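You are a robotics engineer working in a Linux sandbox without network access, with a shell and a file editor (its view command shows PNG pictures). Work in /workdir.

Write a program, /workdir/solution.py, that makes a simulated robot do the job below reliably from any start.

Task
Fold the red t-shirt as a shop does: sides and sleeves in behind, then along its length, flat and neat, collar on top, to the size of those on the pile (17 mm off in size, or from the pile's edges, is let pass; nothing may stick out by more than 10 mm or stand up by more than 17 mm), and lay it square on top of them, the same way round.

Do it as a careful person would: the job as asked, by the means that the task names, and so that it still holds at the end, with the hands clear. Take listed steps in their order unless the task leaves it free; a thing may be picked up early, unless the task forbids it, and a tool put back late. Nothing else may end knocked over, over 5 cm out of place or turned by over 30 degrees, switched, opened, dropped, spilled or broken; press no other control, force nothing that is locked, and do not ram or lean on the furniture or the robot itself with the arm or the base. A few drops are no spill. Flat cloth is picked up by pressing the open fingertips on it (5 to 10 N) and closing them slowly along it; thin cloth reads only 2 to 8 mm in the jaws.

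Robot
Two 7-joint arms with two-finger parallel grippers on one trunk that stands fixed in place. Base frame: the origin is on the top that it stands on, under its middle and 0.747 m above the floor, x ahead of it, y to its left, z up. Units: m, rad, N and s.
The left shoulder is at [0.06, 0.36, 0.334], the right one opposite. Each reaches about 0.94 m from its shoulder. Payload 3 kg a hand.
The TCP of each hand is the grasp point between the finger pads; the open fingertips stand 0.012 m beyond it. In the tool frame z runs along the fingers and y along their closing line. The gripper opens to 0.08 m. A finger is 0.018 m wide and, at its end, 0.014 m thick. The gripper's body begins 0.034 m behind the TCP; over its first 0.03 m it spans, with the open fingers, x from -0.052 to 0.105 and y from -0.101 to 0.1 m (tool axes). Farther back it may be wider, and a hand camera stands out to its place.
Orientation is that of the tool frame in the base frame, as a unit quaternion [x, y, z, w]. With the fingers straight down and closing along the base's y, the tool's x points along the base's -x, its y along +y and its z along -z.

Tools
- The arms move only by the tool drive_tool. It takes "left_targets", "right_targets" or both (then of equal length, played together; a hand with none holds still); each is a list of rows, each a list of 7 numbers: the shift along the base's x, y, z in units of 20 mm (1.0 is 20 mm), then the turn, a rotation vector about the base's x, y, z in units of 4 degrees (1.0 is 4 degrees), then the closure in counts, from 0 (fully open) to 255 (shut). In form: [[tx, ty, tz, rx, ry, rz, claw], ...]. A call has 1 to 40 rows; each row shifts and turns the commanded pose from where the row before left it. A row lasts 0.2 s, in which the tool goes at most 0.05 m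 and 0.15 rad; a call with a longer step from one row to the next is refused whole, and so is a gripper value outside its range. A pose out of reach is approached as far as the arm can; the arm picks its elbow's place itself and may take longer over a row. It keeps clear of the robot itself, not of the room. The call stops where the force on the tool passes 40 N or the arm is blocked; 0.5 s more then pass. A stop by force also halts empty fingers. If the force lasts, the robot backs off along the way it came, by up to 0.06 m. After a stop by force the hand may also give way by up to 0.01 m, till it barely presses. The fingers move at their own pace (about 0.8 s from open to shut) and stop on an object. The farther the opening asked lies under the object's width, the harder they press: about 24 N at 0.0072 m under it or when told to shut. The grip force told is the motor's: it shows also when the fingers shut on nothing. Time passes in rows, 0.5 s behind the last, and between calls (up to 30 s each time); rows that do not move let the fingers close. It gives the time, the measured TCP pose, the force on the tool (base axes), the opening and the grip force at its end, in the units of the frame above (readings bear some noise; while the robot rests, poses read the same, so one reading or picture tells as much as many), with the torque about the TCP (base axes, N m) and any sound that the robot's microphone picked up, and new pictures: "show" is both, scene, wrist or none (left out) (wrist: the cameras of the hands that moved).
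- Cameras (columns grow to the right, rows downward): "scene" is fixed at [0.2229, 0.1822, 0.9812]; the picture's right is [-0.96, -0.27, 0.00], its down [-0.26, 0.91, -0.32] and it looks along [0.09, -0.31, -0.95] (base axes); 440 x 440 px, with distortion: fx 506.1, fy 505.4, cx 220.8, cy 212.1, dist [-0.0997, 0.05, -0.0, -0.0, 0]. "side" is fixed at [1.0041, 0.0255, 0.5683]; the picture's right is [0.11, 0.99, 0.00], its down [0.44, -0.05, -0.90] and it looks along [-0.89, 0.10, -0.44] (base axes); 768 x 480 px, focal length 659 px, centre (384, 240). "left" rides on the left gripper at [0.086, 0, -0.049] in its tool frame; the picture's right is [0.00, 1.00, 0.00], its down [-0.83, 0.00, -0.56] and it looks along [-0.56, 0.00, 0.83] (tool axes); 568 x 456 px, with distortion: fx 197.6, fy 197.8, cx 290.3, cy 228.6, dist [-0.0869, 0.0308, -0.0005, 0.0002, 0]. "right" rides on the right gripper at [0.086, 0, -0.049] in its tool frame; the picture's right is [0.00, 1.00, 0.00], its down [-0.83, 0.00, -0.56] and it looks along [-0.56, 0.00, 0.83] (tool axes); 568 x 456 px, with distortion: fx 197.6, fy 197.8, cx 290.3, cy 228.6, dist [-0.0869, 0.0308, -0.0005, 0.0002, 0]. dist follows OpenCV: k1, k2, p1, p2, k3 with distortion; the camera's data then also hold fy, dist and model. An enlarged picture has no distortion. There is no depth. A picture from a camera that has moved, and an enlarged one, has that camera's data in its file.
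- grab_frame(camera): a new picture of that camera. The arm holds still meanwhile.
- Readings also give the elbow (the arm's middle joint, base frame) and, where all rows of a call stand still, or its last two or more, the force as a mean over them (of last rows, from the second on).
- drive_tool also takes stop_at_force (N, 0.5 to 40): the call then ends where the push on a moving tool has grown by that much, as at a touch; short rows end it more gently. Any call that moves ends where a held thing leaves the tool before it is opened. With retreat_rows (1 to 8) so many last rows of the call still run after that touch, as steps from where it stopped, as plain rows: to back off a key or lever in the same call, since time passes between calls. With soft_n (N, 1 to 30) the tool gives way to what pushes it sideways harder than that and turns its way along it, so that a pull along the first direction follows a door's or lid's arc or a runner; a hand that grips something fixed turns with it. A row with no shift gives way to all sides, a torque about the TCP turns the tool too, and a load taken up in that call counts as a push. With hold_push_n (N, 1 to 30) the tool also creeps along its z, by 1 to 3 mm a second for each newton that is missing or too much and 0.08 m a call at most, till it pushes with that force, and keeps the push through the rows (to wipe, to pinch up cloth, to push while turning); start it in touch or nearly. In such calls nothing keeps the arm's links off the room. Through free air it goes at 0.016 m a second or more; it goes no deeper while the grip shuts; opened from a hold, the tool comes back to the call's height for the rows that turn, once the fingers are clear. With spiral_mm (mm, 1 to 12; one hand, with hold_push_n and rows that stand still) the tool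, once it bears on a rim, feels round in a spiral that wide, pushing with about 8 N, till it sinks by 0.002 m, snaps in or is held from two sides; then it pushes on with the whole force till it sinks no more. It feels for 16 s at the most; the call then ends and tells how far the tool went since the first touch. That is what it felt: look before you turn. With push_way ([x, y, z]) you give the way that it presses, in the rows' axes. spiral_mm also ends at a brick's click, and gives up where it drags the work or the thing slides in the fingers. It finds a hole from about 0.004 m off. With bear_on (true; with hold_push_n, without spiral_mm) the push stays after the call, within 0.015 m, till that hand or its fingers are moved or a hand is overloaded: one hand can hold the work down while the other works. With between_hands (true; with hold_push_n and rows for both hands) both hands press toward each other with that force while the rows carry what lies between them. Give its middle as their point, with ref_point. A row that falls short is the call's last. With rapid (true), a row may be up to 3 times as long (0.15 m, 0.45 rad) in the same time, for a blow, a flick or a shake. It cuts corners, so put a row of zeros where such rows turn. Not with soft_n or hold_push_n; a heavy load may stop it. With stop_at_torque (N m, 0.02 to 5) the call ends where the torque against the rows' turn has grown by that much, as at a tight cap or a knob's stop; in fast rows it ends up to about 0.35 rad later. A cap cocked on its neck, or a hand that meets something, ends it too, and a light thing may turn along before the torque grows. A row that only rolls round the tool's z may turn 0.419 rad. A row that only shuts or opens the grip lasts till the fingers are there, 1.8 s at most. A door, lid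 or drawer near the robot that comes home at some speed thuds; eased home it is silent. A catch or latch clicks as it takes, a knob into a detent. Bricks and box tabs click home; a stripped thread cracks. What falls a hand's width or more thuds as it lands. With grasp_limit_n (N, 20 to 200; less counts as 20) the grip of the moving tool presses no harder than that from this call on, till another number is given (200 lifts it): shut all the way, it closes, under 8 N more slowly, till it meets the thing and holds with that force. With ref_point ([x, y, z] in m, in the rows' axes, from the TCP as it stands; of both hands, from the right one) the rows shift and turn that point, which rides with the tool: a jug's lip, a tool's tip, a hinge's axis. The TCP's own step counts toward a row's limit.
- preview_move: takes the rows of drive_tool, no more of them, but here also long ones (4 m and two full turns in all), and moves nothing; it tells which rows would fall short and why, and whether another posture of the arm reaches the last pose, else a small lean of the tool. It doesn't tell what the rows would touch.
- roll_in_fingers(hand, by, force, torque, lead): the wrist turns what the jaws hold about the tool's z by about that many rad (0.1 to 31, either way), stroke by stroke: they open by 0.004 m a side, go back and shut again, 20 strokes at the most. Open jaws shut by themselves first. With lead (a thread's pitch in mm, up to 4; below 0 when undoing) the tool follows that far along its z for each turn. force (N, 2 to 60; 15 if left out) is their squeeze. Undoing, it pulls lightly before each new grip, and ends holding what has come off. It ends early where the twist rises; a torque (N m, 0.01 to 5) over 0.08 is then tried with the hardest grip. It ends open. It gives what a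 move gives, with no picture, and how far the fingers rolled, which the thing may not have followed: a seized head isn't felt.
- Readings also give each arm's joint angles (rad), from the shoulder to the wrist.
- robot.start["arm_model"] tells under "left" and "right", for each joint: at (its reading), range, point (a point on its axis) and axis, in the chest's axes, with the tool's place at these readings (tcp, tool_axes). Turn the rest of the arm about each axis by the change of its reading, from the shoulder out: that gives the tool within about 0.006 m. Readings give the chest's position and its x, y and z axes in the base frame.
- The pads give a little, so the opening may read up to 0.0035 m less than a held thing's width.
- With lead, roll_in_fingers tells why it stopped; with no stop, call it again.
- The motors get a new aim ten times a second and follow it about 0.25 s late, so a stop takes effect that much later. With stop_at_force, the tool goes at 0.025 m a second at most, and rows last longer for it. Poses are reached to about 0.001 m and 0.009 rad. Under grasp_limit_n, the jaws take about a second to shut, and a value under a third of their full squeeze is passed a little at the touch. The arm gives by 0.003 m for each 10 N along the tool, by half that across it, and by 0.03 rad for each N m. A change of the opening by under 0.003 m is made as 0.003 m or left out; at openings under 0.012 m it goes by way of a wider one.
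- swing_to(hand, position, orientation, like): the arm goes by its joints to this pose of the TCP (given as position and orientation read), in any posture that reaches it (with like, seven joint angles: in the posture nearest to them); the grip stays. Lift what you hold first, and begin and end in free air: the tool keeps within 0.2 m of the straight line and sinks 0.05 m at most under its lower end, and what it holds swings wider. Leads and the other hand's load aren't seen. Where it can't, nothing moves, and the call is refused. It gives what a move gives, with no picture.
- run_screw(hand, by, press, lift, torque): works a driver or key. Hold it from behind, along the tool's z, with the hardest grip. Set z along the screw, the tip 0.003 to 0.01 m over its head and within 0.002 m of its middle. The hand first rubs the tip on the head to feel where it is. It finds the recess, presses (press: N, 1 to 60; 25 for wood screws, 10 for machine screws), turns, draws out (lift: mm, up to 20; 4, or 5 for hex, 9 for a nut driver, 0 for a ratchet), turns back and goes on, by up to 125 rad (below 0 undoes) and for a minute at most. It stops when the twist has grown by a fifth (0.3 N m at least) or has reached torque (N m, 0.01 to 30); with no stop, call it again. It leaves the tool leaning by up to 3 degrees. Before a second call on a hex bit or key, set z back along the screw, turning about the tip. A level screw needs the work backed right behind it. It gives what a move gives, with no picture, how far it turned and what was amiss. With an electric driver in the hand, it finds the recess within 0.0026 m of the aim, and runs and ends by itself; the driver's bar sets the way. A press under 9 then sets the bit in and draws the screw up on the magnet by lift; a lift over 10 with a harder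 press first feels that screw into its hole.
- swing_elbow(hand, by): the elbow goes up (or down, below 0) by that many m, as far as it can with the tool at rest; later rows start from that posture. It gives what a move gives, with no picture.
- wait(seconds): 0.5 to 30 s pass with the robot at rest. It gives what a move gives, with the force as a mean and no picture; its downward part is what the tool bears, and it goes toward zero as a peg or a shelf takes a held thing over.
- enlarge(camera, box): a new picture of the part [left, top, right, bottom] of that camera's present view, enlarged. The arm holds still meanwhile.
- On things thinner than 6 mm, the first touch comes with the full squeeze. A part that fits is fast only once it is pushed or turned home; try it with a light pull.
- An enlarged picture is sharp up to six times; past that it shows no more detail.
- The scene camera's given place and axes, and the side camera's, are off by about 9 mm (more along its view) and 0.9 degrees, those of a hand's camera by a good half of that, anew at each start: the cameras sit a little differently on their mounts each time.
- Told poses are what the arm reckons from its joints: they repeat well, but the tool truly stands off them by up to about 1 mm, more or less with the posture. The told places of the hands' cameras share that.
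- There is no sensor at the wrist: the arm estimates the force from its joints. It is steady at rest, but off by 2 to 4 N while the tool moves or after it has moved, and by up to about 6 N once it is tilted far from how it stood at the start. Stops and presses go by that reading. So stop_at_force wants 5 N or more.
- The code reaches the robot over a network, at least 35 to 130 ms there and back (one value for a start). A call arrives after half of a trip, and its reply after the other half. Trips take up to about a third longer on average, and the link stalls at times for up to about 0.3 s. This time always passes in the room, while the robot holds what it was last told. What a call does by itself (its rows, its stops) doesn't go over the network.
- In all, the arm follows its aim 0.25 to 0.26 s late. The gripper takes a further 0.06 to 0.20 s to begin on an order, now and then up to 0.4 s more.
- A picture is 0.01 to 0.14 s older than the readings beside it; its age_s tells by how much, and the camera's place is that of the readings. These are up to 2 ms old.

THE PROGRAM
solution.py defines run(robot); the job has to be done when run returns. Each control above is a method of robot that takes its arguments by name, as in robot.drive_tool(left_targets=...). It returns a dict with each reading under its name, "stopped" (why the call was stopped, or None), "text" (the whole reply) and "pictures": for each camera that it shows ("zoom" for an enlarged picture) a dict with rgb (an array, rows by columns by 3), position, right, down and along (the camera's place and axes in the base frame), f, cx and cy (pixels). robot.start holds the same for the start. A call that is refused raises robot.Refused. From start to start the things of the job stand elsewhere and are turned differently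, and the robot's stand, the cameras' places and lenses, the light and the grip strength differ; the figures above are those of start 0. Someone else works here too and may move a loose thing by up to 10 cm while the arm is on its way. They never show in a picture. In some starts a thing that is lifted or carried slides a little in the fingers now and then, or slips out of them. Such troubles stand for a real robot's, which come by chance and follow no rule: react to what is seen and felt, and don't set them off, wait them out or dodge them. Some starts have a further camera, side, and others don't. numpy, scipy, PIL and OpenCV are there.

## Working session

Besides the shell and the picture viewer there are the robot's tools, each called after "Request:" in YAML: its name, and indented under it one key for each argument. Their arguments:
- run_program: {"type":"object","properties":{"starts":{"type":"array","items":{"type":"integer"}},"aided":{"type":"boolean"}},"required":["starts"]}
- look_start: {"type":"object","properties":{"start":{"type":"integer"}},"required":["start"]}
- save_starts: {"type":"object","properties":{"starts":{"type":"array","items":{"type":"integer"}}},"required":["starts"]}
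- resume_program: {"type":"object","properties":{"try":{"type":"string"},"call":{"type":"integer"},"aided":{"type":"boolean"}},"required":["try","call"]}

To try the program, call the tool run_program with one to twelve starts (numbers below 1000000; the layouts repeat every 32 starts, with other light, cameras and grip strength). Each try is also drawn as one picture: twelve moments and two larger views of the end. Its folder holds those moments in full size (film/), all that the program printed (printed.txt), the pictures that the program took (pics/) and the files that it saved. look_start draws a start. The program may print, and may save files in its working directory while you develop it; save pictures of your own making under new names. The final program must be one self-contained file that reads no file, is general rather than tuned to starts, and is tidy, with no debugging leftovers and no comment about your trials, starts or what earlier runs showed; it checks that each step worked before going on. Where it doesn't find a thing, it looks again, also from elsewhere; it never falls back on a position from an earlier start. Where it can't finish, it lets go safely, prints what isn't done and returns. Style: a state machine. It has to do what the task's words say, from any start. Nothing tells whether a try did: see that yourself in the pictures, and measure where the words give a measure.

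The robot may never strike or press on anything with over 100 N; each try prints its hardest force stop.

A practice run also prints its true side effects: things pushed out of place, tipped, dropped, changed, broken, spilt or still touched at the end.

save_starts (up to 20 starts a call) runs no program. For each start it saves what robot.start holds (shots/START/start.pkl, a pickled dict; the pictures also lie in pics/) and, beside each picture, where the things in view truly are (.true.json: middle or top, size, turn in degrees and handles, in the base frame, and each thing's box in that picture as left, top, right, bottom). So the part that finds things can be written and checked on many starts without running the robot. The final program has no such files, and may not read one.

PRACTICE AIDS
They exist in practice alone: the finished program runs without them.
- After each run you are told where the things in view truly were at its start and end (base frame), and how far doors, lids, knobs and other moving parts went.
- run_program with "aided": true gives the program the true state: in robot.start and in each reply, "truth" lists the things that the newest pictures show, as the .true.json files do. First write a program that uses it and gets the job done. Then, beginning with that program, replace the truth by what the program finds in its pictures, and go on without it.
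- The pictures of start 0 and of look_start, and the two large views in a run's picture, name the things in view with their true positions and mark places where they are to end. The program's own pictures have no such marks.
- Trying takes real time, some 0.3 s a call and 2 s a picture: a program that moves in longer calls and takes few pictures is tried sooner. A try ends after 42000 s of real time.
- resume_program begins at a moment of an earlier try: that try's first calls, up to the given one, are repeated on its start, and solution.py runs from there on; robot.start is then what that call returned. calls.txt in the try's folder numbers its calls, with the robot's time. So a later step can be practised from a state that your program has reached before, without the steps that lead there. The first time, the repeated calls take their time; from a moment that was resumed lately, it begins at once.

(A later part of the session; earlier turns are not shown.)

View /workdir/v/a.png

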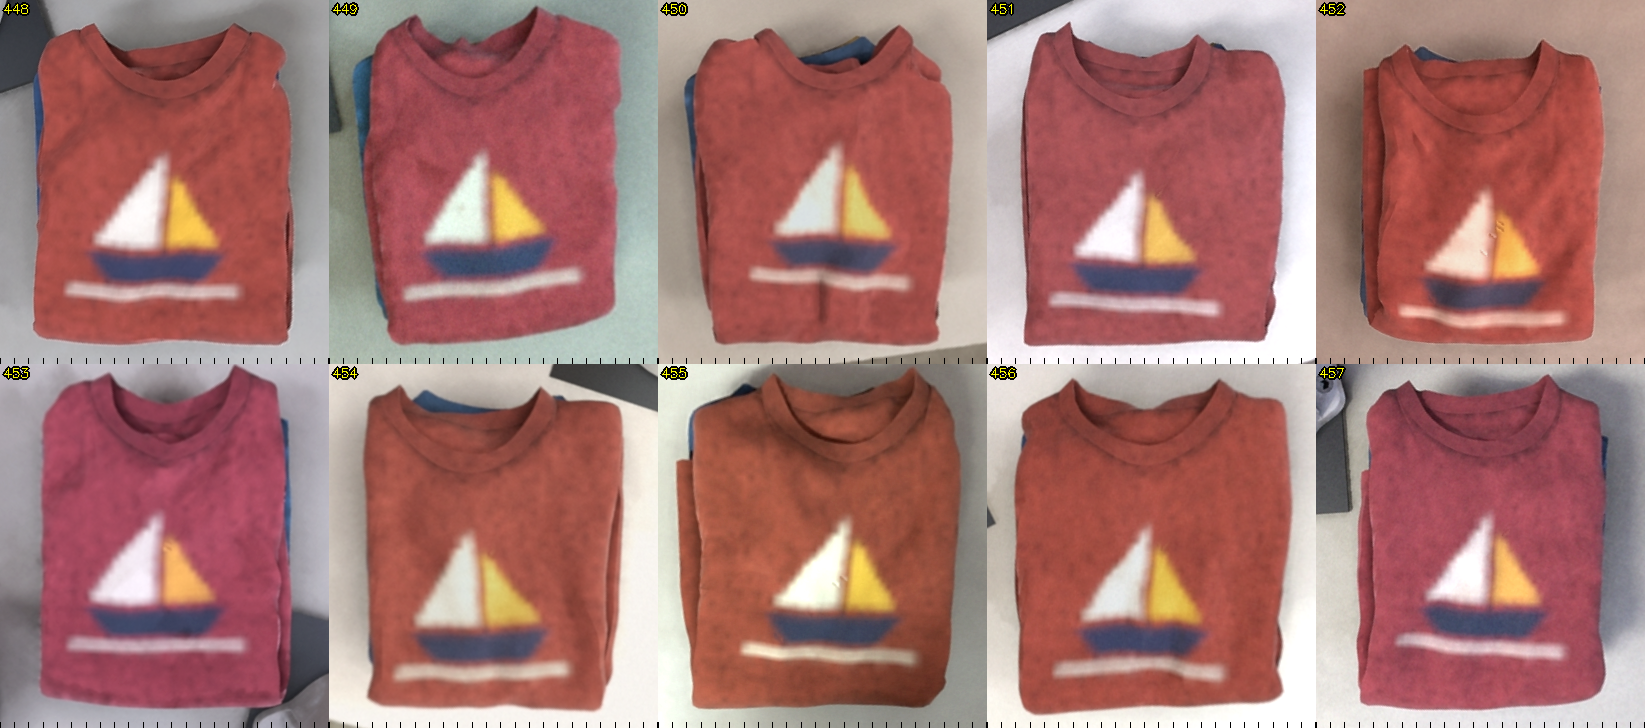

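```bash
cd /workdir/dev; for d in ../runs/087*; do echo $d; grep -E "edges|Done|Not done" $d/printed.txt | tail -2; done; sed -n 1,200p m30_sight.py
```

```text
../runs/087_start448
edges beyond those of the pile: [[-4, -1], [-1, -7]] mm, sticking out: 2 mm, standing up: 13 mm
Done: the red t-shirt lies folded on the pile.
../runs/087_start449
edges beyond those of the pile: [[4, -1], [1, -1]] mm, sticking out: 10 mm, standing up: 14 mm
Done: the red t-shirt lies folded on the pile.
../runs/087_start450
edges beyond those of the pile: [[7, 0], [11, -8]] mm, sticking out: 3 mm, standing up: 11 mm
Done: the red t-shirt lies folded on the pile.
../runs/087_start451
edges beyond those of the pile: [[-1, -1], [0, 0]] mm, sticking out: 3 mm, standing up: 14 mm
Done: the red t-shirt lies folded on the pile.
../runs/087_start452
edges beyond those of the pile: [[-1, -3], [-4, -5]] mm, sticking out: 4 mm, standing up: 13 mm
Done: the red t-shirt lies folded on the pile.
../runs/087_start453
edges beyond those of the pile: [[6, 2], [-6, -6]] mm, sticking out: 4 mm, standing up: 14 mm
Done: the red t-shirt lies folded on the pile.
../runs/087_start454
edges beyond those of the pile: [[-2, -4], [-3, -3]] mm, sticking out: 3 mm, standing up: 10 mm
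Done: the red t-shirt lies folded on the pile.
../runs/087_start455
edges beyond those of the pile: [[7, 4], [6, 5]] mm, sticking out: 4 mm, standing up: 11 mm
Done: the red t-shirt lies folded on the pile.
../runs/087_start456
edges beyond those of the pile: [[1, -4], [1, 2]] mm, sticking out: 3 mm, standing up: 11 mm
Done: the red t-shirt lies folded on the pile.
../runs/087_start457
edges beyond those of the pile: [[8, 6], [-4, -4]] mm, sticking out: 3 mm, standing up: 10 mm
Done: the red t-shirt lies folded on the pile.
../runs/087_start458
Not done: the t-shirt is not folded.
../runs/087_start459
edges beyond those of the pile: [[3, -4], [5, -5]] mm, sticking out: 4 mm, standing up: 17 mm
Not done: the t-shirt is not folded.


def tones(rgb, ground):
    """The colours in units of the table top's, which is the bright part of the given cells."""
    values = rgb[ground].astype(np.float32)
    white = np.median(values[values[:, 1] >= np.percentile(values[:, 1], 80)], axis=0)
    return np.moveaxis((cv2.GaussianBlur(rgb.astype(np.float32), (0, 0), 0.7) + 3) / (white + 3), 2, 0)


def is_red(red, green, blue):
    return (red > 1.32 * green) & (red > 1.28 * blue) & (green * green < 1.3 * red * blue)


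def is_blue(red, green, blue):
    return (blue > 1.35 * red) & (blue > 1.16 * green)


def is_red_or_blue(*tone):
    return is_red(*tone) | is_blue(*tone)


def largest_patch(mask):
    """The largest connected part of a mask, with its holes filled."""
    mask = cv2.morphologyEx(mask.astype(np.uint8), cv2.MORPH_OPEN, np.ones((3, 3), np.uint8))
    contours = cv2.findContours(mask, cv2.RETR_EXTERNAL, cv2.CHAIN_APPROX_SIMPLE)[0]
    patch = np.zeros_like(mask)
    if contours:
        cv2.drawContours(patch, [max(contours, key=cv2.contourArea)], 0, 1, -1)
    return patch > 0


# ----------------------------------------------------------------------------------------------
# Shapes
#
# A place on a shirt is two numbers: how far up from the hem, and how far to the left of the middle.
# ----------------------------------------------------------------------------------------------

BODY, SHOULDER, LENGTH = 0.156, 0.419, 0.436
SLEEVE_TIP = np.array([0.33, 0.248])
HALF_SHIRT = np.array([[0, BODY], [0.253, BODY], [0.25, 0.199], SLEEVE_TIP, [0.384, 0.16], [0.421, 0.07],
                       [LENGTH, 0.054], [0.425, 0.03]])
# The parts of the upper edge that may lie folded over: places along each, and the way to stroke it open.
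FLAPS = [(np.linspace([0.425, -0.05], [0.425, 0.05], 9), direction(0))] + [
    (np.linspace(first, last, 9) * [1, side], direction(side * way)) for side in (1, -1)
    for first, last, way in (([0.412, 0.1], [0.349, 0.222], 27), ([0.325, 0.243], [0.275, 0.213], 95))]
PACKET = np.array([0.22, 0.18])


def pattern(right=-1.0, left=1.0, bottom=0.0):
    """Points evenly spread round a t-shirt that is cut off at these lines."""
    corners = np.vstack([HALF_SHIRT, HALF_SHIRT[::-1] * [1, -1]])
    for column, bound, sign in ((1, right, 1), (1, left, -1), (0, bottom, 1)):
        kept = []
        for a, b in zip(corners, np.roll(corners, -1, axis=0)):
            in_a, in_b = sign * (a[column] - bound), sign * (b[column] - bound)
            kept += [a] if in_a >= 0 else []
            kept += [a + (b - a) * in_a / (in_a - in_b)] if in_a * in_b < 0 else []
        corners = np.array(kept)
    corners = np.vstack([corners, corners[:1]])
    run = np.r_[0, np.cumsum(np.linalg.norm(np.diff(corners, axis=0), axis=1))]
    marks = np.arange(0, run[-1], 0.006)
    return np.c_[np.interp(marks, run, corners[:, 0]), np.interp(marks, run, corners[:, 1])]


def within(rim):
    """Points evenly spread over the shape with this rim."""
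    cells, rim = Grid(rim.min(axis=0) + 0.005, rim.max(axis=0), 0.01).xy.reshape(-1, 2), rim.astype(np.float32)
    return cells[[cv2.pointPolygonTest(rim, cell.tolist(), False) > 0 for cell in cells]]


def packet_pattern(size=PACKET):
    """Points round a folded t-shirt, counted from the middle of its fold."""
    return pattern(-size[1] / 2, size[1] / 2, LENGTH - size[0]) - [LENGTH - size[0], 0]


class Frame:
    """A shirt's own axes on the table: the origin, the heading from hem to collar, and the scales."""

    def __init__(self, origin, angle, scale=(1.0, 1.0)):
        self.origin, self.angle, self.scale = np.array(origin, float), float(angle), np.array(scale, float)
        self.axes = np.array([direction(angle), direction(angle + 90)])

    def place(self, own):
        return self.origin + (np.asarray(own, float) * self.scale) @ self.axes

    def own(self, xy):
        return (np.asarray(xy, float)[..., :2] - self.origin) @ self.axes.T / self.scale

    def offset(self, other, own):
        """How far these places of its own lie at most from where another frame has them."""
        return np.linalg.norm(self.place(own) - other.place(own), axis=1).max()

    def toward(self, goal, share, pivot):
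        """The frame so far on the way to another, with this place of its own going straight."""
        turned = Frame((1 - share) * self.place(pivot) + share * goal.place(pivot),
                       self.angle + share * wrap(goal.angle - self.angle))
        return Frame(turned.place(-pivot), turned.angle)


class Outline:
    """A patch of one colour on a level plane, as far as all the pictures agree on it."""

    def __init__(self, pictures, colour, height, table, grid):
        self.grid, self.height = grid, height
        on_table = table.covers(grid.xy)
        self.seen, coloured, ruled_out = np.zeros((3, *grid.shape), bool)
        for picture in pictures:
            rgb, seen = grid.flatten(picture, height)
            seen &= on_table & picture.unhidden(np.dstack([grid.xy, np.full(grid.shape, height)]))
            if seen.any():
                mask = seen & colour(*tones(rgb, seen))
                coloured |= mask
                ruled_out |= seen & ~ndimage.binary_fill_holes(mask)
                self.seen |= seen
        self.mask = largest_patch(self.seen & ~ruled_out)
        self.area = self.mask.sum() * grid.cell ** 2
        self.points, self.print_points = grid.xy[self.mask], grid.xy[self.mask & ~coloured]
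        self.printed = len(self.print_points) * grid.cell ** 2
        self.middle = self.points.mean(axis=0) if self.area else None
        inside, outside, self.in_view, self.plain = (
            grid.cell * (cv2.distanceTransform(m.astype(np.uint8), cv2.DIST_L2, 5) - 0.5)
            for m in (self.mask | ~self.seen, ~self.mask, self.seen, self.mask & coloured))
        self.depths = np.where(self.mask, inside, -outside)

    def depth(self, xy):
        """How far inside the patch these places are."""
        return self.grid.sample(self.depths, xy, -0.1)

    def shows(self, xy):
        return self.grid.sample(self.in_view, xy) > 0.006

    def agreement(self, xy, within=0.007):
        """For each of these places, how well it lies on the outline, from 0 to 1; unseen ones count a half."""
        return np.where(self.shows(xy), np.exp(-(self.depth(xy) / within) ** 2), 0.5)

    def refine(self, frame, points):
        """The frame near this one in which the points lie best on the outline."""
        middle = points.mean(axis=0)

        def framed(x):
            trial = Frame((0, 0), frame.angle + 300 * x[2], frame.scale * (1 + 5 * x[3:]))
            return Frame(frame.place(middle) + x[:2] - trial.place(middle), trial.angle, trial.scale)

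        def gaps(x):
            trial = framed(x)
            xy = trial.place(points)
            return np.r_[self.depth(xy) * self.shows(xy), np.repeat(0.015 * (trial.scale - 1), 8)]

        x = np.zeros(5)
        for softness in (0.01, 0.003):
            x = optimize.least_squares(gaps, x, loss="cauchy", f_scale=softness, x_scale=0.01, max_nfev=15).x
        return framed(x)

    def fit(self, points, angles=range(0, 360, 4)):
        """The frame in which a pattern lies best on the outline, going by its lower edge."""
        angles, cells, bottom = np.array(angles, float), self.points[::5], points[:, 0].min()
        low = points[points[:, 0] < bottom + 0.05, 1]
        frames = []
        for angle in angles:
            own = Frame((0, 0), angle).own(cells)
            edge = np.percentile(own[:, 0], 2) - 0.006
            across = np.percentile(own[own[:, 0] < edge + 0.05, 1], [2, 98]).mean()
            frames.append(Frame(Frame((0, 0), angle).place([edge - bottom, across - (low.min() + low.max()) / 2]), angle))
        scores = np.array([self.agreement(f.place(points), 0.014).mean() for f in frames])
        best = []
        while len(best) < 4 and scores.max() > 0:
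            best.append(self.refine(frames[scores.argmax()], points))
            scores[np.abs(wrap(angles - angles[scores.argmax()])) < 25] = 0
        return max(best, key=lambda f: self.agreement(f.place(points), 0.005).mean() - np.abs(f.scale - 1).sum())

    def hem(self):
        """The frame of a t-shirt whose hem lies flat on the robot's side of the patch; None if there is no such hem."""
        points = pattern()[pattern()[:, 0] < 0.06]
        frame = self.fit(points, range(-60, 61, 4))
        agreement, parts = self.agreement(frame.place(points), 0.01), np.sign(points[:, 1]) * (points[:, 0] > 0.004)
        fits = all(agreement[parts == part].mean() > 0.8 for part in (-1, 0, 1)) and abs(frame.scale[1] - 1) < 0.08
        return Frame(frame.origin, frame.angle) if fits else None

    def hull(self):
        return cv2.convexHull(self.points.astype(np.float32))[:, 0]

    def tip(self, place, inset):
        """A place to pinch the corner near this place, and the heading in which that corner points."""
        near = self.points[np.linalg.norm(self.points - place, axis=1) < 0.04]
        outward = unit(place - near.mean(axis=0))
        return place - inset * outward, heading(outward)

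    def edge(self, frame, axis, side, first, last):
        """The frame's own places on the edge that faces along one of its axes, from first to last on the other."""
        own = frame.own(self.points)
        slices = [own[np.abs(own[:, 1 - axis] - mark) < 0.003] for mark in np.arange(first, last, 0.006)]
        places = np.reshape([cells[np.argmax(side * cells[:, axis])] for cells in slices if len(cells)], (-1, 2))
        return places[self.shows(frame.place(places))]

    def protrusion(self, frame, size):
        """How far anything sticks out of the sides of a folded shirt that has about this frame and size."""
        frame = Frame(frame.origin, self.refine(frame, packet_pattern(size)).angle)
        sides = [side * self.edge(frame, 1, side, -0.05, size[0] + 0.05)[:, 1] for side in (1, -1)]
        return max(side.max() - np.percentile(side, 60) if len(side) else math.inf for side in sides)
```

```bash
cd /workdir/dev; sed -n 1,330p m40_hands.py
```

```text
# ----------------------------------------------------------------------------------------------
# Handling cloth
# ----------------------------------------------------------------------------------------------

# Heights of the fingertips: on the way to cloth, under its surface for a light push, and above that push to skim it.
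HOVER, LIGHT_PUSH, SKIM = 0.09, 0.002, 0.005
# How a hand pushes on the pile to draw it along, and how far the pile stays behind.
FIRM_PUSH, LAG = {"hold_push_n": 10, "push_way": [0, 0, -1]}, 0.004
# How much deeper than for a light push it goes instead where the shirt lies on the pile, so that the shirt doesn't slide.
DENT = 0.005
# How much of a folded shirt is taken between the fingers to carry it, and how far it then hangs down.
BITE, HANGING = 0.07, 0.183
WORK_AREA = ((-0.1, -0.75), (0.75, 0.75))
# Poses of the left hand for a wide view, as place, yaw and pitch; those of the right hand are opposite.
WIDE_VIEWS = (([0.375, 0.3, 0.49], 0, 22), ([0.33, 0.5, 0.47], 35, 10), ([0.36, 0.22, 0.49], -10, 0))


class Grip:
    """Where to pinch, along which heading the fingers close, and by how many degrees that may be off."""

    def __init__(self, place, closing, play=12, opening=0.03, lean=(0.0, 0.0)):
        self.place, self.closing, self.play = np.asarray(place, float), closing, play
        self.opening, self.lean = opening, lean


def part(ways, first, last=None):
    return {hand: w[first:last] for hand, w in ways.items()}


def skew(ways, closing):
    """By how many degrees the pinch of these waypoints closes off this heading."""
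    return (ways[2].yaw - closing) % 180 - 90


def tip_rise(pitch):
    """How high the middle of a pitched fingertip stands when its edge touches."""
    return 0.008 * abs(math.sin(math.radians(pitch)))


def touching(way):
    """Where the middle of the fingertips stands when they touch a waypoint's place with their lower edge."""
    return way.tip + at(-0.007 * np.clip(way.pitch / 25, -1, 1) * direction(way.yaw), tip_rise(way.pitch))


def excess(*amounts):
    """The sum of the squares of those amounts that are above zero, in square centimetres."""
    return sum(np.maximum(0, 100 * amount) ** 2 for amount in amounts)


def mirrored(half):
    """The corners round a shape, from those along its left half."""
    return np.vstack([half, np.array(half)[::-1] * [1, -1, 1]])


def filled(corners):
    """Places all over the shape with these corners, and last its middle four times; further columns are blended along."""
    corners = np.array(corners, float)
    rim = np.vstack([np.linspace(a, b, int(norm((b - a)[:2]) / 0.08) + 1, endpoint=False)
                     for a, b in zip(corners, np.roll(corners, -1, axis=0))])
    middle = rim.mean(axis=0)
    return np.vstack([rim, (rim[::2] + middle) / 2, [middle] * 4])


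def scattered(places, prices, count):
    """The numbers of up to so many of the places, by price, with no two close together."""
    prices, chosen = prices.copy(), []
    while len(chosen) < count and prices.min() < np.inf:
        chosen.append(prices.argmin())
        prices[np.linalg.norm(places - places[chosen[-1]], axis=1) < 0.045] = np.inf
    return chosen


class Bench:
    """The robot at its table: looks, finds room, and pinches, carries and lets go of cloth."""

    def __init__(self, robot):
        self.robot, self.body = robot, Body(robot)
        self.table = self.pile = None
        self.missed, self.doubt = [], False
        self.camera_shifts = {hand: np.zeros(3) for hand in HANDS}
        self.camera_turns = {hand: np.zeros(3) for hand in HANDS}

    def set_pile(self, pile):
        self.pile = self.body.pile = pile

    # Looking

    def picture(self, hand, data=None):
        picture = Picture(data or self.robot.grab_frame(camera=hand)["pictures"][hand])
        picture.correct(self.body.measured(hand), self.camera_shifts[hand], self.camera_turns[hand])
        return picture

    def enlarged(self, hand, picture, points):
        pixels = np.clip(picture.project(points), 0, picture.size)
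        box = np.r_[pixels.min(axis=0), pixels.max(axis=0)].astype(int)
        if (box[2:] - box[:2]).min() < 20:
            return picture
        return self.picture(hand, self.robot.enlarge(camera=hand, box=box.tolist())["pictures"]["zoom"])

    def go(self, ways):
        """Takes empty hands to these waypoints, one for each."""
        ways = {h: [w] for h, w in ways.items() if norm(self.body.now[h].pose[:3] - w.tip) > 0.01}
        if ways:
            self.begin(self.body.plan([ways]))

    def view(self, place, yaw, pitch):
        """Takes the left hand to this pose, and the right one opposite."""
        self.go({h: Way(np.multiply(place, [1, SIDE[h], 1]), yaw * SIDE[h], pitch, give=EXACT) for h in HANDS})

    def rest(self):
        """Takes the hands to where they see the table from the mast to its edge."""
        rise, pitch = (np.interp(self.table.far, [0.43, 0.48, 0.52, 0.68], values) for values in ([0.04, 0, 0, 0.08], [21, 18, 18, 15]))
        self.view(rest_place("left") + rise * UP, 0, pitch)

    def stand_aside(self, hand):
        self.go({hand: Way(np.array([0.31, 0.58 * SIDE[hand], 0.3]), 40 * SIDE[hand], 10, give=EXACT)})

    def look(self, thickness=0.005):
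        """The outline of the red shirt on the table, seen by both hands."""
        height = self.table.height + thickness
        self.rest()
        for next_view in (*WIDE_VIEWS, None):
            pictures = {h: self.picture(h) for h in HANDS}
            rough = Outline(pictures.values(), is_red, height, self.table, Grid(*WORK_AREA, 0.005))
            if rough.area > 0.006:
                low, high = rough.points.min(axis=0) - 0.05, rough.points.max(axis=0) + 0.05
                corners = np.array([[x, y, height] for x in (low[0], high[0]) for y in (low[1], high[1])])
                outline = Outline([self.enlarged(h, p, corners) for h, p in pictures.items()],
                                  is_red, height, self.table, Grid(low, high, 0.0015))
                if outline.area > 0.006:
                    return outline
            if next_view:
                self.view(*next_view)
        raise Lost("the red t-shirt is not in sight")

    def look_down(self, place, height, shifts=(0.0,)):
        """Close pictures of this place from above, with a hand shifted sideways by so much for each."""
        hand = self.nearest_first(place)[0]
        bearing = heading(place - self.body.arms[hand].foot)
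        upright, slanted = ([{hand: [Way(at(Frame(place, yaw).place([ahead, shift]), height + 0.25), yaw, pitch, give=EXACT)
                                     for shift in shifts]} for yaw in bearing + np.array([0, 30, -30, 70, -70])]
                            for ahead, pitch in ((0.063, 18), (-0.01, 0)))
        plan = self.body.plan(upright if self.cost(upright) < math.inf else slanted)
        corners = np.array([at(place + 0.2 * direction(a), height) for a in range(0, 360, 30)])
        self.begin(plan)
        pictures = [self.enlarged(hand, self.picture(hand), corners)]
        for way in plan.ways[hand][1:]:
            self.check(self.body.move({hand: [way]}))
            pictures.append(self.enlarged(hand, self.picture(hand), corners))
        return pictures

    def measure_pile(self, shifts=(0.0,)):
        """Measures the pile from close above, and from its new place if it has been moved. Gives the pictures."""
        for _ in range(3):
            aim = self.pile.middle
            pictures = self.look_down(aim, self.pile.top, shifts)
            self.pile.measure(pictures[-1:], self.table)
            if norm(self.pile.middle - aim) < 0.04:
                break
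        return pictures

    def look_at_pile(self, *colours, pictures=None):
        """The outline of what lies on the pile, for each of these colours."""
        middle, top = self.pile.middle, self.pile.top
        pictures, grid = pictures or self.look_down(middle, top), Grid(middle - 0.2, middle + 0.2, 0.0015)
        return [Outline(pictures, colour, top + 0.011, self.table, grid) for colour in colours]

    def unmoved(self, outline, hand, place):
        """Whether the hand's camera still sees the outline round this place."""
        grid = Grid(place[:2] - 0.08, place[:2] + 0.08, 0.002)
        picture = self.picture(hand)
        rgb, seen = grid.flatten(picture, outline.height)
        seen &= picture.unhidden(np.dstack([grid.xy, np.full(grid.shape, outline.height)])) & outline.shows(grid.xy)
        inside = seen & (outline.grid.sample(outline.plain, grid.xy) > 0.012)
        outside = seen & (outline.depth(grid.xy) < -0.02)
        if not outside.any():
            return True
        red = is_red(*tones(rgb, outside))
        return (inside & ~red).sum() <= 0.15 * inside.sum() and (outside & red).sum() <= 0.15 * outside.sum()

    # Finding room

    def awkward(self, hand, xy, height):
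        """A rough price for bringing the fingertips to these places."""
        arms = self.body.arms
        own, other, mast = (np.linalg.norm(xy - p, axis=-1) for p in (arms[hand].foot, arms[OTHER[hand]].foot, 0))
        passing = (xy[..., 0] - arms[hand].foot[0]) / own * norm(arms["left"].foot - arms["right"].foot)
        amounts = [np.interp(height, [0.1, 0.33], [0.235, 0.15]) - own, (own - 0.74) / 3, own - 0.86, 0.22 - other,
                   (0.16 - passing) * (own > 0.65),
                   np.interp(height, [0.1, 0.2], [0.16, 0.13]) - mast, (0.1 - self.pile.beside(xy)) * (height < 0.04)]
        return (excess(*amounts, *[xy @ normal + 0.12 - far for normal, far in self.body.walls])
                + 0.05 * (height < 0.1) * excess(0.31 - own, 0.25 - mast))

    def crowded(self, xy, margin=0.0, overhang=0.0):
        """A rough price for laying cloth at these places."""
        return excess(0.015 + margin - overhang - self.table.inset(xy), 0.03 + margin + self.table.beyond_sides(xy),
                      2 * (0.015 + margin - self.pile.beside(xy)),
                      5 * (0.075 + margin - np.linalg.norm(xy, axis=-1)),
                      1.5 * (margin - beside_plates(xy)))

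    def sites(self, angles, cloth, hands, price=None, count=3):
        """The frames that leave the most room, the best one first.

        In the frame's own axes, cloth lists the corners with the overhang allowed there, and hands lists
        each hand's places with their heights. price adds to that, by origin and angle.
        """
        origins = Grid((0.0, -0.5), (0.68, 0.5), 0.0125).xy.reshape(-1, 2)
        angles, cloth = np.array(angles, float), filled(cloth)
        cloth[-4:, 2] = -0.07  # with its middle near the edge, cloth slides off the table
        prices = np.zeros((len(angles), len(origins)))
        for row, angle in zip(prices, angles):
            turn = Frame((0, 0), angle)
            row += 0.5 * self.crowded(origins[:, None] + turn.place(cloth[:, :2]), overhang=cloth[:, 2]).sum(axis=1)
            good = row < row.min() + 150
            row[good] += price(origins[good], angle) if price else 0
            for hand, places in hands.items():
                places = np.array(places, float)
                row[good] += self.awkward(hand, origins[good, None] + turn.place(places[:, :2]), places[:, 2]).sum(axis=1)
            row[~good] = np.inf
        found, dearest = [], 2 * prices.min() + 30
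        while len(found) < count and prices.min() < dearest:
            i, j = np.unravel_index(prices.argmin(), prices.shape)
            found.append(Frame(origins[j], angles[i]))
            prices[np.ix_(np.abs(wrap(angles - angles[i])) < 12, np.linalg.norm(origins - origins[j], axis=1) < 0.03)] = np.inf
        return found

    def routes(self, shifts, cloth=None):
        """For each of these shifts of the pile, a price for drawing it there and the shift at which the route bends."""
        rim = self.pile.frame.place(packet_pattern()[::4])
        bends = shifts[:, None] * [[0.5, 0.5], [1, 0], [0, 1], [1, 0.4], [0.4, 1]]
        prices = 0
        for stop in (bends / 3, 2 * bends / 3, bends, *(bends + share * (shifts[:, None] - bends) for share in (0.3, 0.6, 1))):
            rims = rim + stop[:, :, None]
            plate_gap = np.minimum(beside_plates(rim).min() - 0.003 + 0.2 * np.linalg.norm(stop, axis=-1, keepdims=True), 0.018)
            prices += excess(plate_gap - beside_plates(rims), 0.07 - np.linalg.norm(rims, axis=-1),
                             -0.03 - self.table.inset(rims), cloth.depth(rims) + 0.02 if cloth else 0).max(axis=-1)
        prices += 0.5 * excess(0.004 - self.table.inset(rims), self.table.beyond_sides(rims)).max(axis=-1)
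        prices = 20 * prices + 30 * (np.linalg.norm(bends, axis=-1) + np.linalg.norm(shifts[:, None] - bends, axis=-1))
        return prices.min(axis=1), bends[np.arange(len(shifts)), prices.argmin(axis=1)]

    def open_place(self, hand):
        """The middle of the free part of the table."""
        ring = [[*(0.15 * direction(a)), 0] for a in range(0, 360, 45)]
        return self.sites([0], ring, {hand: [[0, 0, 0]]},
                          lambda origins, _: 20 * np.linalg.norm(origins - [0.32, 0], axis=1), 1)[0].origin

    # Moving

    @staticmethod
    def check(stopped):
        if stopped:
            raise Trouble(f"a move was stopped: {stopped}")

    def begin(self, plan):
        """Takes the hands to the start of a plan, by way of free air where they are hemmed in."""
        for escape in (self.lift, self.withdraw):
            with contextlib.suppress(NoWay):
                return self.check(self.body.begin(plan))
            escape()
        return self.check(self.body.begin(plan))

    def easy_grip(self, hand, place, opening, lean=(0.0, 0.0)):
        """A grip for which the hand may stand as it suits the arm."""
        return Grip(place, heading(place - self.body.arms[hand].foot) + 90, 60, opening, lean)

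    def pinching(self, grips, carry, level=None):
        """The ways to take these grips, carry them along these waypoints and let go: one for each turn of the hands."""
        level, choices = self.table.height if level is None else level, []
        for hand, grip in grips.items():
            bearing = heading(grip.place - self.body.arms[hand].foot)
            end = next(way.tip for way in reversed(carry[hand]) if way.tip is not None)
            leave = [Way(claw=claw_for(grip.opening)), Way(end + 0.03 * UP),
                     Way(end + 0.05 * UP + 0.06 * unit(rest_place(hand) - end), give=FREE)]
            choices.append([[Way(at(grip.place, level + HOVER), bearing + turn, give=(grip.play, 20, 0), lean=grip.lean),
                             Way(at(grip.place, level + 0.03)), Way(at(grip.place, level), claw=claw_for(grip.opening))]
                            + carry[hand] + leave
                            for turn in sorted((wrap(grip.closing + k - bearing) for k in (90, -90)), key=abs)])
        return [dict(zip(grips, ways)) for ways in itertools.product(*choices)]

    def drawing(self, hand, grip, middle):
        """The ways to lift cloth that lies round this middle by one grip, and to lay it down across the table."""
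        cloth = mirrored([[0, 0.07, 0], [0.12, 0.11, 0.02], [0.3, 0.1, 0.03], [0.52, 0.02, 0]])
        hands = {hand: [[-0.03, 0, 0.53], [0.45, 0, 0.07], [0.52, 0, 0], [0.535, 0, 0]], OTHER[hand]: [[0, 0, 0]]}
        level, across, options = self.table.height, 90 * SIDE[hand], []
        for site in self.sites(across + np.arange(-45, 46, 5), cloth, hands, lambda origins, angle: (
                ((angle - across) / 30) ** 2 + 0.1 * excess(-SIDE[hand] * origins[:, 1] - 0.22)
                + 10 * np.linalg.norm(origins + 0.26 * direction(angle) - [0.33, 0], axis=1)), 4):
            ways = [Way(at((grip.place + middle) / 2, level + 0.2), give=FREE),
                    Way(at(site.place([-0.03, 0]), level + 0.53), give=FREE), Way(rows=2),
                    Way(at(site.place([0.08, 0]), level + 0.42), give=FREE),
                    Way(at(site.place([0.45, 0]), level + 0.07), give=FREE),
                    Way(at(site.place([0.52, 0]), level + 0.02), give=FREE)]
            options += self.pinching({hand: grip}, {hand: ways})
        return options

    def spreading(self, grips, turns, margin):
        """The ways to hang cloth between two grips and lay it down away from the robot, to within a margin of the edge.

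        The fingers close by so many degrees off the line between the hands.
        """
        apart = norm(grips["left"].place - grips["right"].place)
        half = np.clip(0.44, apart + 0.005, apart + 0.06) / 2
        cloth = mirrored([[0, 0.16, 0], [0.15, 0.17, 0], [0.3, 0.22, 0.11]])
        hands = {h: [[-0.04, SIDE[h] * half, 0.33], [0.28, SIDE[h] * half, 0.02], [0.17, SIDE[h] * half, 0.02],
                     [0, SIDE[h] * 0.15, 0]] for h in HANDS}
        level, options = self.table.height, []
        for site in self.sites(range(-30, 31, 5), cloth, hands, lambda origins, angle: (
                (angle / 15) ** 2 + 20 * np.linalg.norm(origins - [0.16, 0], axis=1)
                + 200 * np.maximum(0, 0.33 - self.table.inset(origins)))):
            room = min(self.table.inset(site.place([0, side * half])) for side in (1, -1))
            end = min(0.28, (room - margin) / (site.axes[0] @ self.table.normal))
            path = [(0.12, 0.365, 0.24), (-0.04, 0.365, 0.24), (-0.01, 0.29, 0.14), (end, 0.305 - end, 0.24)]
            last = end - 0.3 * (0.28 - end)
            ways = {h: [Way(at(site.place([along, SIDE[h] * half]), level + height), give=FREE, speed=speed)
                        for along, height, speed in path] + [Way(at(site.place([last, SIDE[h] * half]), level + 0.02))]
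                    for h in HANDS}
            for hand, turn in zip(HANDS, turns):
                ways[hand][0].spin = wrap(site.angle + 90 * SIDE[hand] + turn - grips[hand].closing)
            options += self.pinching(grips, ways)
        return options

    def folding(self, spans, closing, opening, thickness):
        """The ways to fold with both hands. Each span is a place to pinch and the place to lay it on."""
        def apart(start):
            outward = start - spans[:, 0].mean(axis=0)
            return np.interp(norm(outward), [0.06, 0.13], [22, 0]) * unit(outward)

        def grip(start, end):
```

```bash
cd /workdir/dev; sed -n 330,582p m40_hands.py; ls ../runs/087_start452/pics | tail -70 | grep png | tr '\n' ' '
```

```text
        def grip(start, end):
            """Both fingers bear, the outer one a little more. After misses they open wider, and then close the other way."""
            misses = self.misses(start)
            square = direction(closing + 90 + 90 * (misses == 2 and norm(apart(start)) < 5))
            return Grip(start, heading(square) - 90, 15, opening + 0.006 * misses,
                        apart(start) @ square * square + 1.5 * unit(start - end))

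        def arc(start, end):
            middle, level = (start + end) / 2, self.table.height + 0.008
            ways = [Way(at(middle + (start - middle) * math.cos(a), level + 0.75 * norm(start - middle) * math.sin(a)),
                        speed=0.15) for a in np.radians([45, 90, 135])]
            ways[1].give, ways[1].lean = (15, 20, 20), apart(start)
            return ways + [Way(at(end, self.table.height + thickness), give=(15, 20, 12),
                               lean=20 * unit(end - start) + apart(start), speed=0.12)]

        orders = sorted((dict(zip(HANDS, np.array(order))) for order in (spans, spans[::-1])),
                        key=lambda order: sum(self.awkward(h, span, 0).sum() - 20 * SIDE[h] * span[0, 1]
                                              for h, span in order.items()))
        return [ways for order in orders for ways in self.pinching(
            {h: grip(*span) for h, span in order.items()}, {h: arc(*span) for h, span in order.items()})]

    def sliding(self, places, frame, goal):
        """The ways to slide cloth from one frame to another with both hands, on two of these places of its own."""
        turn, middle = wrap(goal.angle - frame.angle), places.mean(axis=0)
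        steps = int(abs(turn) // 15) + 1
        paths = np.array([frame.toward(goal, share, middle).place(places) for share in np.linspace(0, 1, steps + 1)])
        left, right = ((self.awkward(h, paths, 0) + excess(0.035 - self.table.inset(paths))).max(axis=0) for h in HANDS)
        apart = paths[:, :, None] - paths[:, None]
        prices = left[:, None] + right + (0.3 * excess(0.24 - np.linalg.norm(apart, axis=-1))
                                          + 0.02 * excess(0.15 - apart[..., 1])).max(axis=0)
        # Cloth that trails behind a hand stays smooth; far ahead of both hands it wrinkles.
        drifts = Frame((0, 0), frame.angle + turn / 2).own(paths[-1, ::3] - paths[0, ::3])
        drifts /= np.maximum(np.linalg.norm(drifts, axis=1, keepdims=True), 0.05)
        offsets = places[::3] - places[:, None]
        ahead = (np.linalg.norm(offsets, axis=-1) * np.linalg.norm(drifts, axis=1) + (offsets * drifts).sum(axis=-1)) / 2
        prices += 3 * excess(np.minimum(ahead[:, None], ahead) - 0.05).mean(axis=-1)
        options, pairs = [], np.indices(prices.shape).reshape(2, -1).T
        for pair in pairs[scattered(places[pairs].reshape(-1, 4), prices.ravel(), 8)]:
            options += self.pinching(
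                {h: Grip(paths[0, i], heading(paths[:, i].mean(axis=0) - self.body.arms[h].foot) + 90 - turn / 2, 60, 0.02)
                 for h, i in zip(HANDS, pair)},
                {h: [Way(at(place, self.table.height), spin=turn / steps, speed=0.1) for place in paths[1:, i]]
                 for h, i in zip(HANDS, pair)})
        return options

    def stroking(self, frame, flap, width, half=BODY):
        """The ways to stroke open a flap of this width, while the other hand holds the shirt down from behind."""
        rim, way = FLAPS[flap]
        first, last = frame.place(rim.mean(axis=0) + np.outer([-min(2 * width + 0.035, 0.275), 0.025], way))
        opening = min(0.7 * norm(rim[-1] - rim[0]), 0.075)
        level, along, options = self.table.height, unit(last - first), []
        holds = frame.place(Grid((0.025, 0.04 - half), (0.22 + 0.11 * abs(way[1]), half - 0.03), 0.02).xy.reshape(-1, 2))
        gaps = np.linalg.norm(first - holds, axis=1) + 1e-6
        prices = (0.3 * excess(0.24 - gaps) + 0.1 * excess(0.93 - (first - holds) @ along / gaps)
                  + excess(0.04 - self.table.inset(holds), 0.17 - gaps))
        for hand in self.nearest_first(last):
            holder = OTHER[hand]
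            crossed = 0.02 * excess(0.1 - SIDE[holder] * (holds - first)[:, 1])
            # Fingertips that bear on the table for long judder if they are close to their arm's foot.
            close = 0.5 * excess(0.33 - np.linalg.norm(holds - self.body.arms[holder].foot, axis=1))
            for hold in holds[scattered(holds, prices + crossed + close + self.awkward(holder, holds, 0), 2)]:
                options += self.pinching(
                    {holder: self.easy_grip(holder, hold, 0.05), hand: Grip(first, heading(along) + 90, 12, opening, 5 * along)},
                    {holder: [Way(at(hold, level))] * 2,
                     hand: [Way(at(place, level + SKIM), speed=0.1) for place in (first, last)]})
        return options

    def laying(self, frame, level, pile, hands=HANDS):
        """The ways to lift a folded shirt by its fold and lay it on a pile, collar end first.

        The pinches reach in as far as the sleeves, so that the side folds don't swing open as it hangs.
        """
        goal, hang = pile.frame, pile.top + HANGING
        turn = wrap(goal.angle - frame.angle)
        halfway = Frame((frame.place([0.08, 0]) + goal.place([0.225, 0])) / 2, frame.angle + turn / 2)
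        halfway.origin[0] = max(halfway.origin[0], 0.3)
        steps = [(frame, 0.04, level + 0.1, 0, 15), (frame, 0.08, hang + 0.03, 0, 25),
                 (halfway, 0, hang + 0.04, turn / 2, 30), (goal, 0.217, hang + 0.03, turn / 2, 35),
                 (goal, 0.207, hang, 0, 35), (goal, 0.115, hang - 0.092, 0, 30), (goal, BITE - 0.024, pile.top + 0.014, 0, 12)]
        grips, ways = {}, {}
        for hand in hands:
            side = SIDE[hand] * np.sign(goal.axes[1, 1]) * (len(hands) - 1)
            grips[hand] = Grip(frame.place([BITE / 2 - 0.004, 0.05 * side]), frame.angle, 3 + 5 * abs(side),
                               BITE + 0.008, 15 * side * frame.axes[1])
            ways[hand] = [Way(at(site.place([along, 0.05 * side]), height), give=(3 * abs(side), 12, roll), spin=spin,
                              lean=20 * side * site.axes[1], speed=0.15, rows=8 if height == hang else 3)
                          for site, along, height, spin, roll in steps]
        return self.pinching(grips, ways, level)

    def dragging(self, legs):
        """The ways to draw the pile through these shifts, by a hand on its top."""
        places, top = self.pile.middle + np.array(legs), self.pile.top
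        return [ways for hand in self.nearest_first(places[0]) for ways in self.pinching(
            {hand: Grip(self.pile.middle, heading(places[0] - self.body.arms[hand].foot) + 90, 60, 0.075)},
            {hand: [Way(at(self.pile.middle, top), rows=4)] + [Way(at(place, top), speed=0.08) for place in places]}, top)]

    def patting(self, place, opening, play):
        """The ways to press on the top of the pile at this place, with the fingers across it to within so many degrees."""
        grip, top = Grip(place, self.pile.frame.angle + 90, play, opening), self.pile.top
        return [ways for hand in self.nearest_first(place) for ways in self.pinching({hand: grip}, {hand: [Way(at(place, top))]}, top)]

    def nearest_first(self, place):
        return sorted(HANDS, key=lambda hand: norm(place - self.body.arms[hand].foot))

    def cost(self, options, enough=14.0, pile=None):
        """The cost of the easiest of these moves with the pile standing so; infinite where there is no way."""
        self.body.pile = pile or self.pile
        try:
            return self.body.plan(options, enough).cost
        except NoWay:
            return math.inf
        finally:
            self.body.pile = self.pile

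    def holds(self, hand):
        return self.body.now[hand].claw == SHUT and self.body.opening(hand) > 0.0008

    def misses(self, place):
        """How often a pinch near this place has taken no cloth since the last one that held."""
        return min(3, sum(norm(place - missed) < 0.07 for missed in self.missed))

    def yielded(self, hand):
        """How far the fingertips stand above the place that they are told."""
        return self.body.tip(hand)[2] - self.body.now[hand].pose[2]

    def press(self, ways, thickness):
        """Goes gently down toward these waypoints till the fingertips bear on cloth of at most this thickness.

        The push is felt by how far the arm gives. Gives the places to tell the hands for a light push. These
        always lie above the table top, on which the closing fingers would judder.
        """
        body = self.body
        floors = {h: touching(w) for h, w in ways.items()}
        self.check(body.move({h: [Way(floors[h] + (thickness + left) * UP, claw=w.claw, speed=speed)
                                  for left, speed in ((0.024, 0.15), (0.009, 0.04), (0.004, 0.013))] for h, w in ways.items()}))
        unloaded, free = {h: np.clip(self.yielded(h), -0.004, 0.001) for h in ways}, body.last
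        lowest = {h: self.table.height + tip_rise(w.pitch) + 0.0005 - unloaded[h] for h, w in ways.items()}

        def bears(hand):
            force = body.last[hand + "_ft_force"][2] - free[hand + "_ft_force"][2]
            return (self.yielded(hand) - unloaded[hand] > (0.0008 if force > 2 else 0.0016)
                    or body.now[hand].pose[2] < lowest[hand] + 0.0002)

        for _ in range(round((thickness + 0.02) / 0.0025)):
            steps = {h: [Way(at(floors[h], max(body.now[h].pose[2] - 0.0025, lowest[h])))] for h in ways if not bears(h)}
            if not steps:
                return {h: at(floors[h], max(body.tip(h)[2] - unloaded[h] - LIGHT_PUSH, lowest[h])) for h in ways}
            if body.fell_short():
                break
            self.check(body.move(steps))
        raise Trouble("the fingertips found nothing to bear on")

    def touch(self, plan, outline, thickness):
        """Sets the fingertips on the cloth as planned, unless it has been moved. Gives the places for a light push."""
        self.begin(plan)
        # A tall heap looks different from close by, so the second look is trusted.
        self.doubt = bool(outline) and not self.doubt and not all(self.unmoved(outline, h, w[2].tip) for h, w in plan.ways.items())
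        if self.doubt:
            raise Trouble("the t-shirt is no longer where it was seen")
        return self.press({h: w[2] for h, w in plan.ways.items()}, thickness)

    def pinch(self, plan, outline, thickness):
        """Takes the grips of a plan. Gives the rest of the plan."""
        body, tips = self.body, self.touch(plan, outline, thickness)
        for _ in range(4):
            openings = np.arange(max(map(body.opening, tips)), 0.012, -0.006)
            # Cloth that buckles between the closing fingers may stop the move.
            stopped = body.move({h: [Way(tip, claw=claw_for(opening)) for opening in openings]
                                 + [Way(claw=SHUT), Way(tip + 0.011 * UP)] for h, tip in tips.items()})
            if not stopped:
                break
        self.check(stopped)
        empty = [tip[:2] for hand, tip in tips.items() if not self.holds(hand)]
        self.missed = self.missed + empty if empty else []
        if empty:
            raise Trouble("a pinch took no cloth")
        return part(plan.ways, 3)

    def bear_on(self, plan, outline, thickness, deeper=0.0):
        """Sets the open fingertips on cloth. Gives the rest of the plan at the height of a light push, or so much deeper."""
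        tips = self.touch(plan, outline, thickness)
        return {h: [Way(w.tip + tip - plan.ways[h][2].tip - deeper * UP, w.yaw, w.pitch, w.roll, EXACT, rows=w.rows, speed=w.speed)
                    for w in plan.ways[h][2:]] for h, tip in tips.items()}

    def push(self, plan, outline, thickness):
        """Takes the open fingertips along a plan while they bear lightly on the cloth."""
        ways = self.bear_on(plan, outline, thickness)
        self.check(self.body.move(part(ways, 0, -3), jolts=2))
        self.leave(ways)

    def drag(self, shift, thickness, cloth=None):
        """Draws the pile along by this shift: round the outline of the shirt on the table, or else with the shirt on it."""
        body, bend = self.body, self.routes(shift[None], cloth)[1][0]
        self.stand_aside(self.nearest_first(self.pile.middle + bend)[1])
        plan = body.plan(self.dragging((bend, shift + LAG * unit(shift - bend))))
        ways, (hand,) = self.bear_on(plan, None, thickness, 0.0 if cloth else DENT), plan.ways
        stopped = body.move(part(ways, 0, -3), **(FIRM_PUSH if cloth else {}))
        self.set_pile(self.pile.moved((body.tip(hand) - ways[hand][0].tip)[:2] if stopped else shift))
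        self.check(stopped)
        self.leave(ways)
        body.take_reading(body.last, ways)

    def carry(self, ways):
        """Carries the pinched cloth along the rest of a plan and lets go of it."""
        self.check(self.body.move(part(ways, 0, -3)))
        if not all(self.holds(hand) for hand in ways):
            raise Trouble("the cloth slipped out of the fingers")
        self.leave(ways)

    def leave(self, ways):
        """Makes the last steps of a plan, which open the hands and lift them, as far as there is room."""
        self.check(self.try_moves(part(ways, -3, last) for last in (None, -1, -2)))

    def try_moves(self, moves):
        """Makes the first of these moves that there is room for, on the model and as the robot sees it."""
        stopped = None
        for ways in moves:
            with contextlib.suppress(NoWay):
                stopped = self.body.move(ways)
                if not (stopped and self.body.fell_short()):
                    break
                self.body.raise_elbows(ways)
        return stopped

    def let_go(self):
        """Puts down on the table whatever is held, opens the hands and lifts them clear."""
        body, level = self.body, self.table.height
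        holding = [h for h in HANDS if self.holds(h)]
        if holding and max(body.tip(h)[2] for h in holding) > level + 0.05:
            middle = np.mean([body.tip(h) for h in holding], axis=0)
            shift = at(self.open_place(holding[0]) - middle[:2], 0)
            self.try_moves({h: [Way(body.tip(h) + share * shift, give=FREE),
                                Way(at(body.tip(h) + share * shift, level + height), give=FREE)] for h in holding}
                           for height in (0.05, 0.1) for share in (1.0, 0.7, 0.4))
        body.move({h: [Way(claw=claw_for(0.04))] for h in HANDS})
        self.lift()

    def lift(self):
        """Raises the hands that are low, and takes them apart."""
        body = self.body
        for hand in sorted(HANDS, key=lambda h: -body.tip(h)[2]):
            tip = body.tip(hand)
            outward, apart = unit(tip[:2] - body.arms[hand].foot), unit((tip - body.tip(OTHER[hand]))[:2])
            shifts = 0.04 * apart, 0.06 * outward, 0.1 * direction(0), -0.08 * outward
            self.try_moves({hand: [Way(tip + at(shift, 0.1) / 4), Way(at(tip[:2] + shift, body.table + height), give=give)]}
                           for height in (0.2, 0.1) if body.table + height > tip[2] + 0.02
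                           for give in (FREE, None) for shift in shifts)

    def withdraw(self):
        """Takes each hand toward a place in front of its own shoulder, in the posture that the arm has."""
        for hand in HANDS:
            tip, home = self.body.tip(hand), np.array([0.36, 0.42 * SIDE[hand], 0.38])
            self.try_moves({hand: [Way(tip + share * (home - tip), give=FREE)]} for share in (1.0, 0.6, 0.3))
908_right.png 909_zoom.png 910_zoom.png 912_left.png 913_right.png 923_left.png 924_right.png 925_zoom.png 926_zoom.png 928_left.png 929_right.png 936_left.png 937_right.png 938_zoom.png 939_zoom.png 942_left.png 943_right.png 955_left.png 956_right.png 957_zoom.png 958_zoom.png 961_left.png 962_right.png 974_left.png 975_right.png 976_zoom.png 977_zoom.png 979_left.png 980_right.png 987_left.png 988_right.png 989_zoom.png 990_zoom.png 993_right.png 994_left.png 
```

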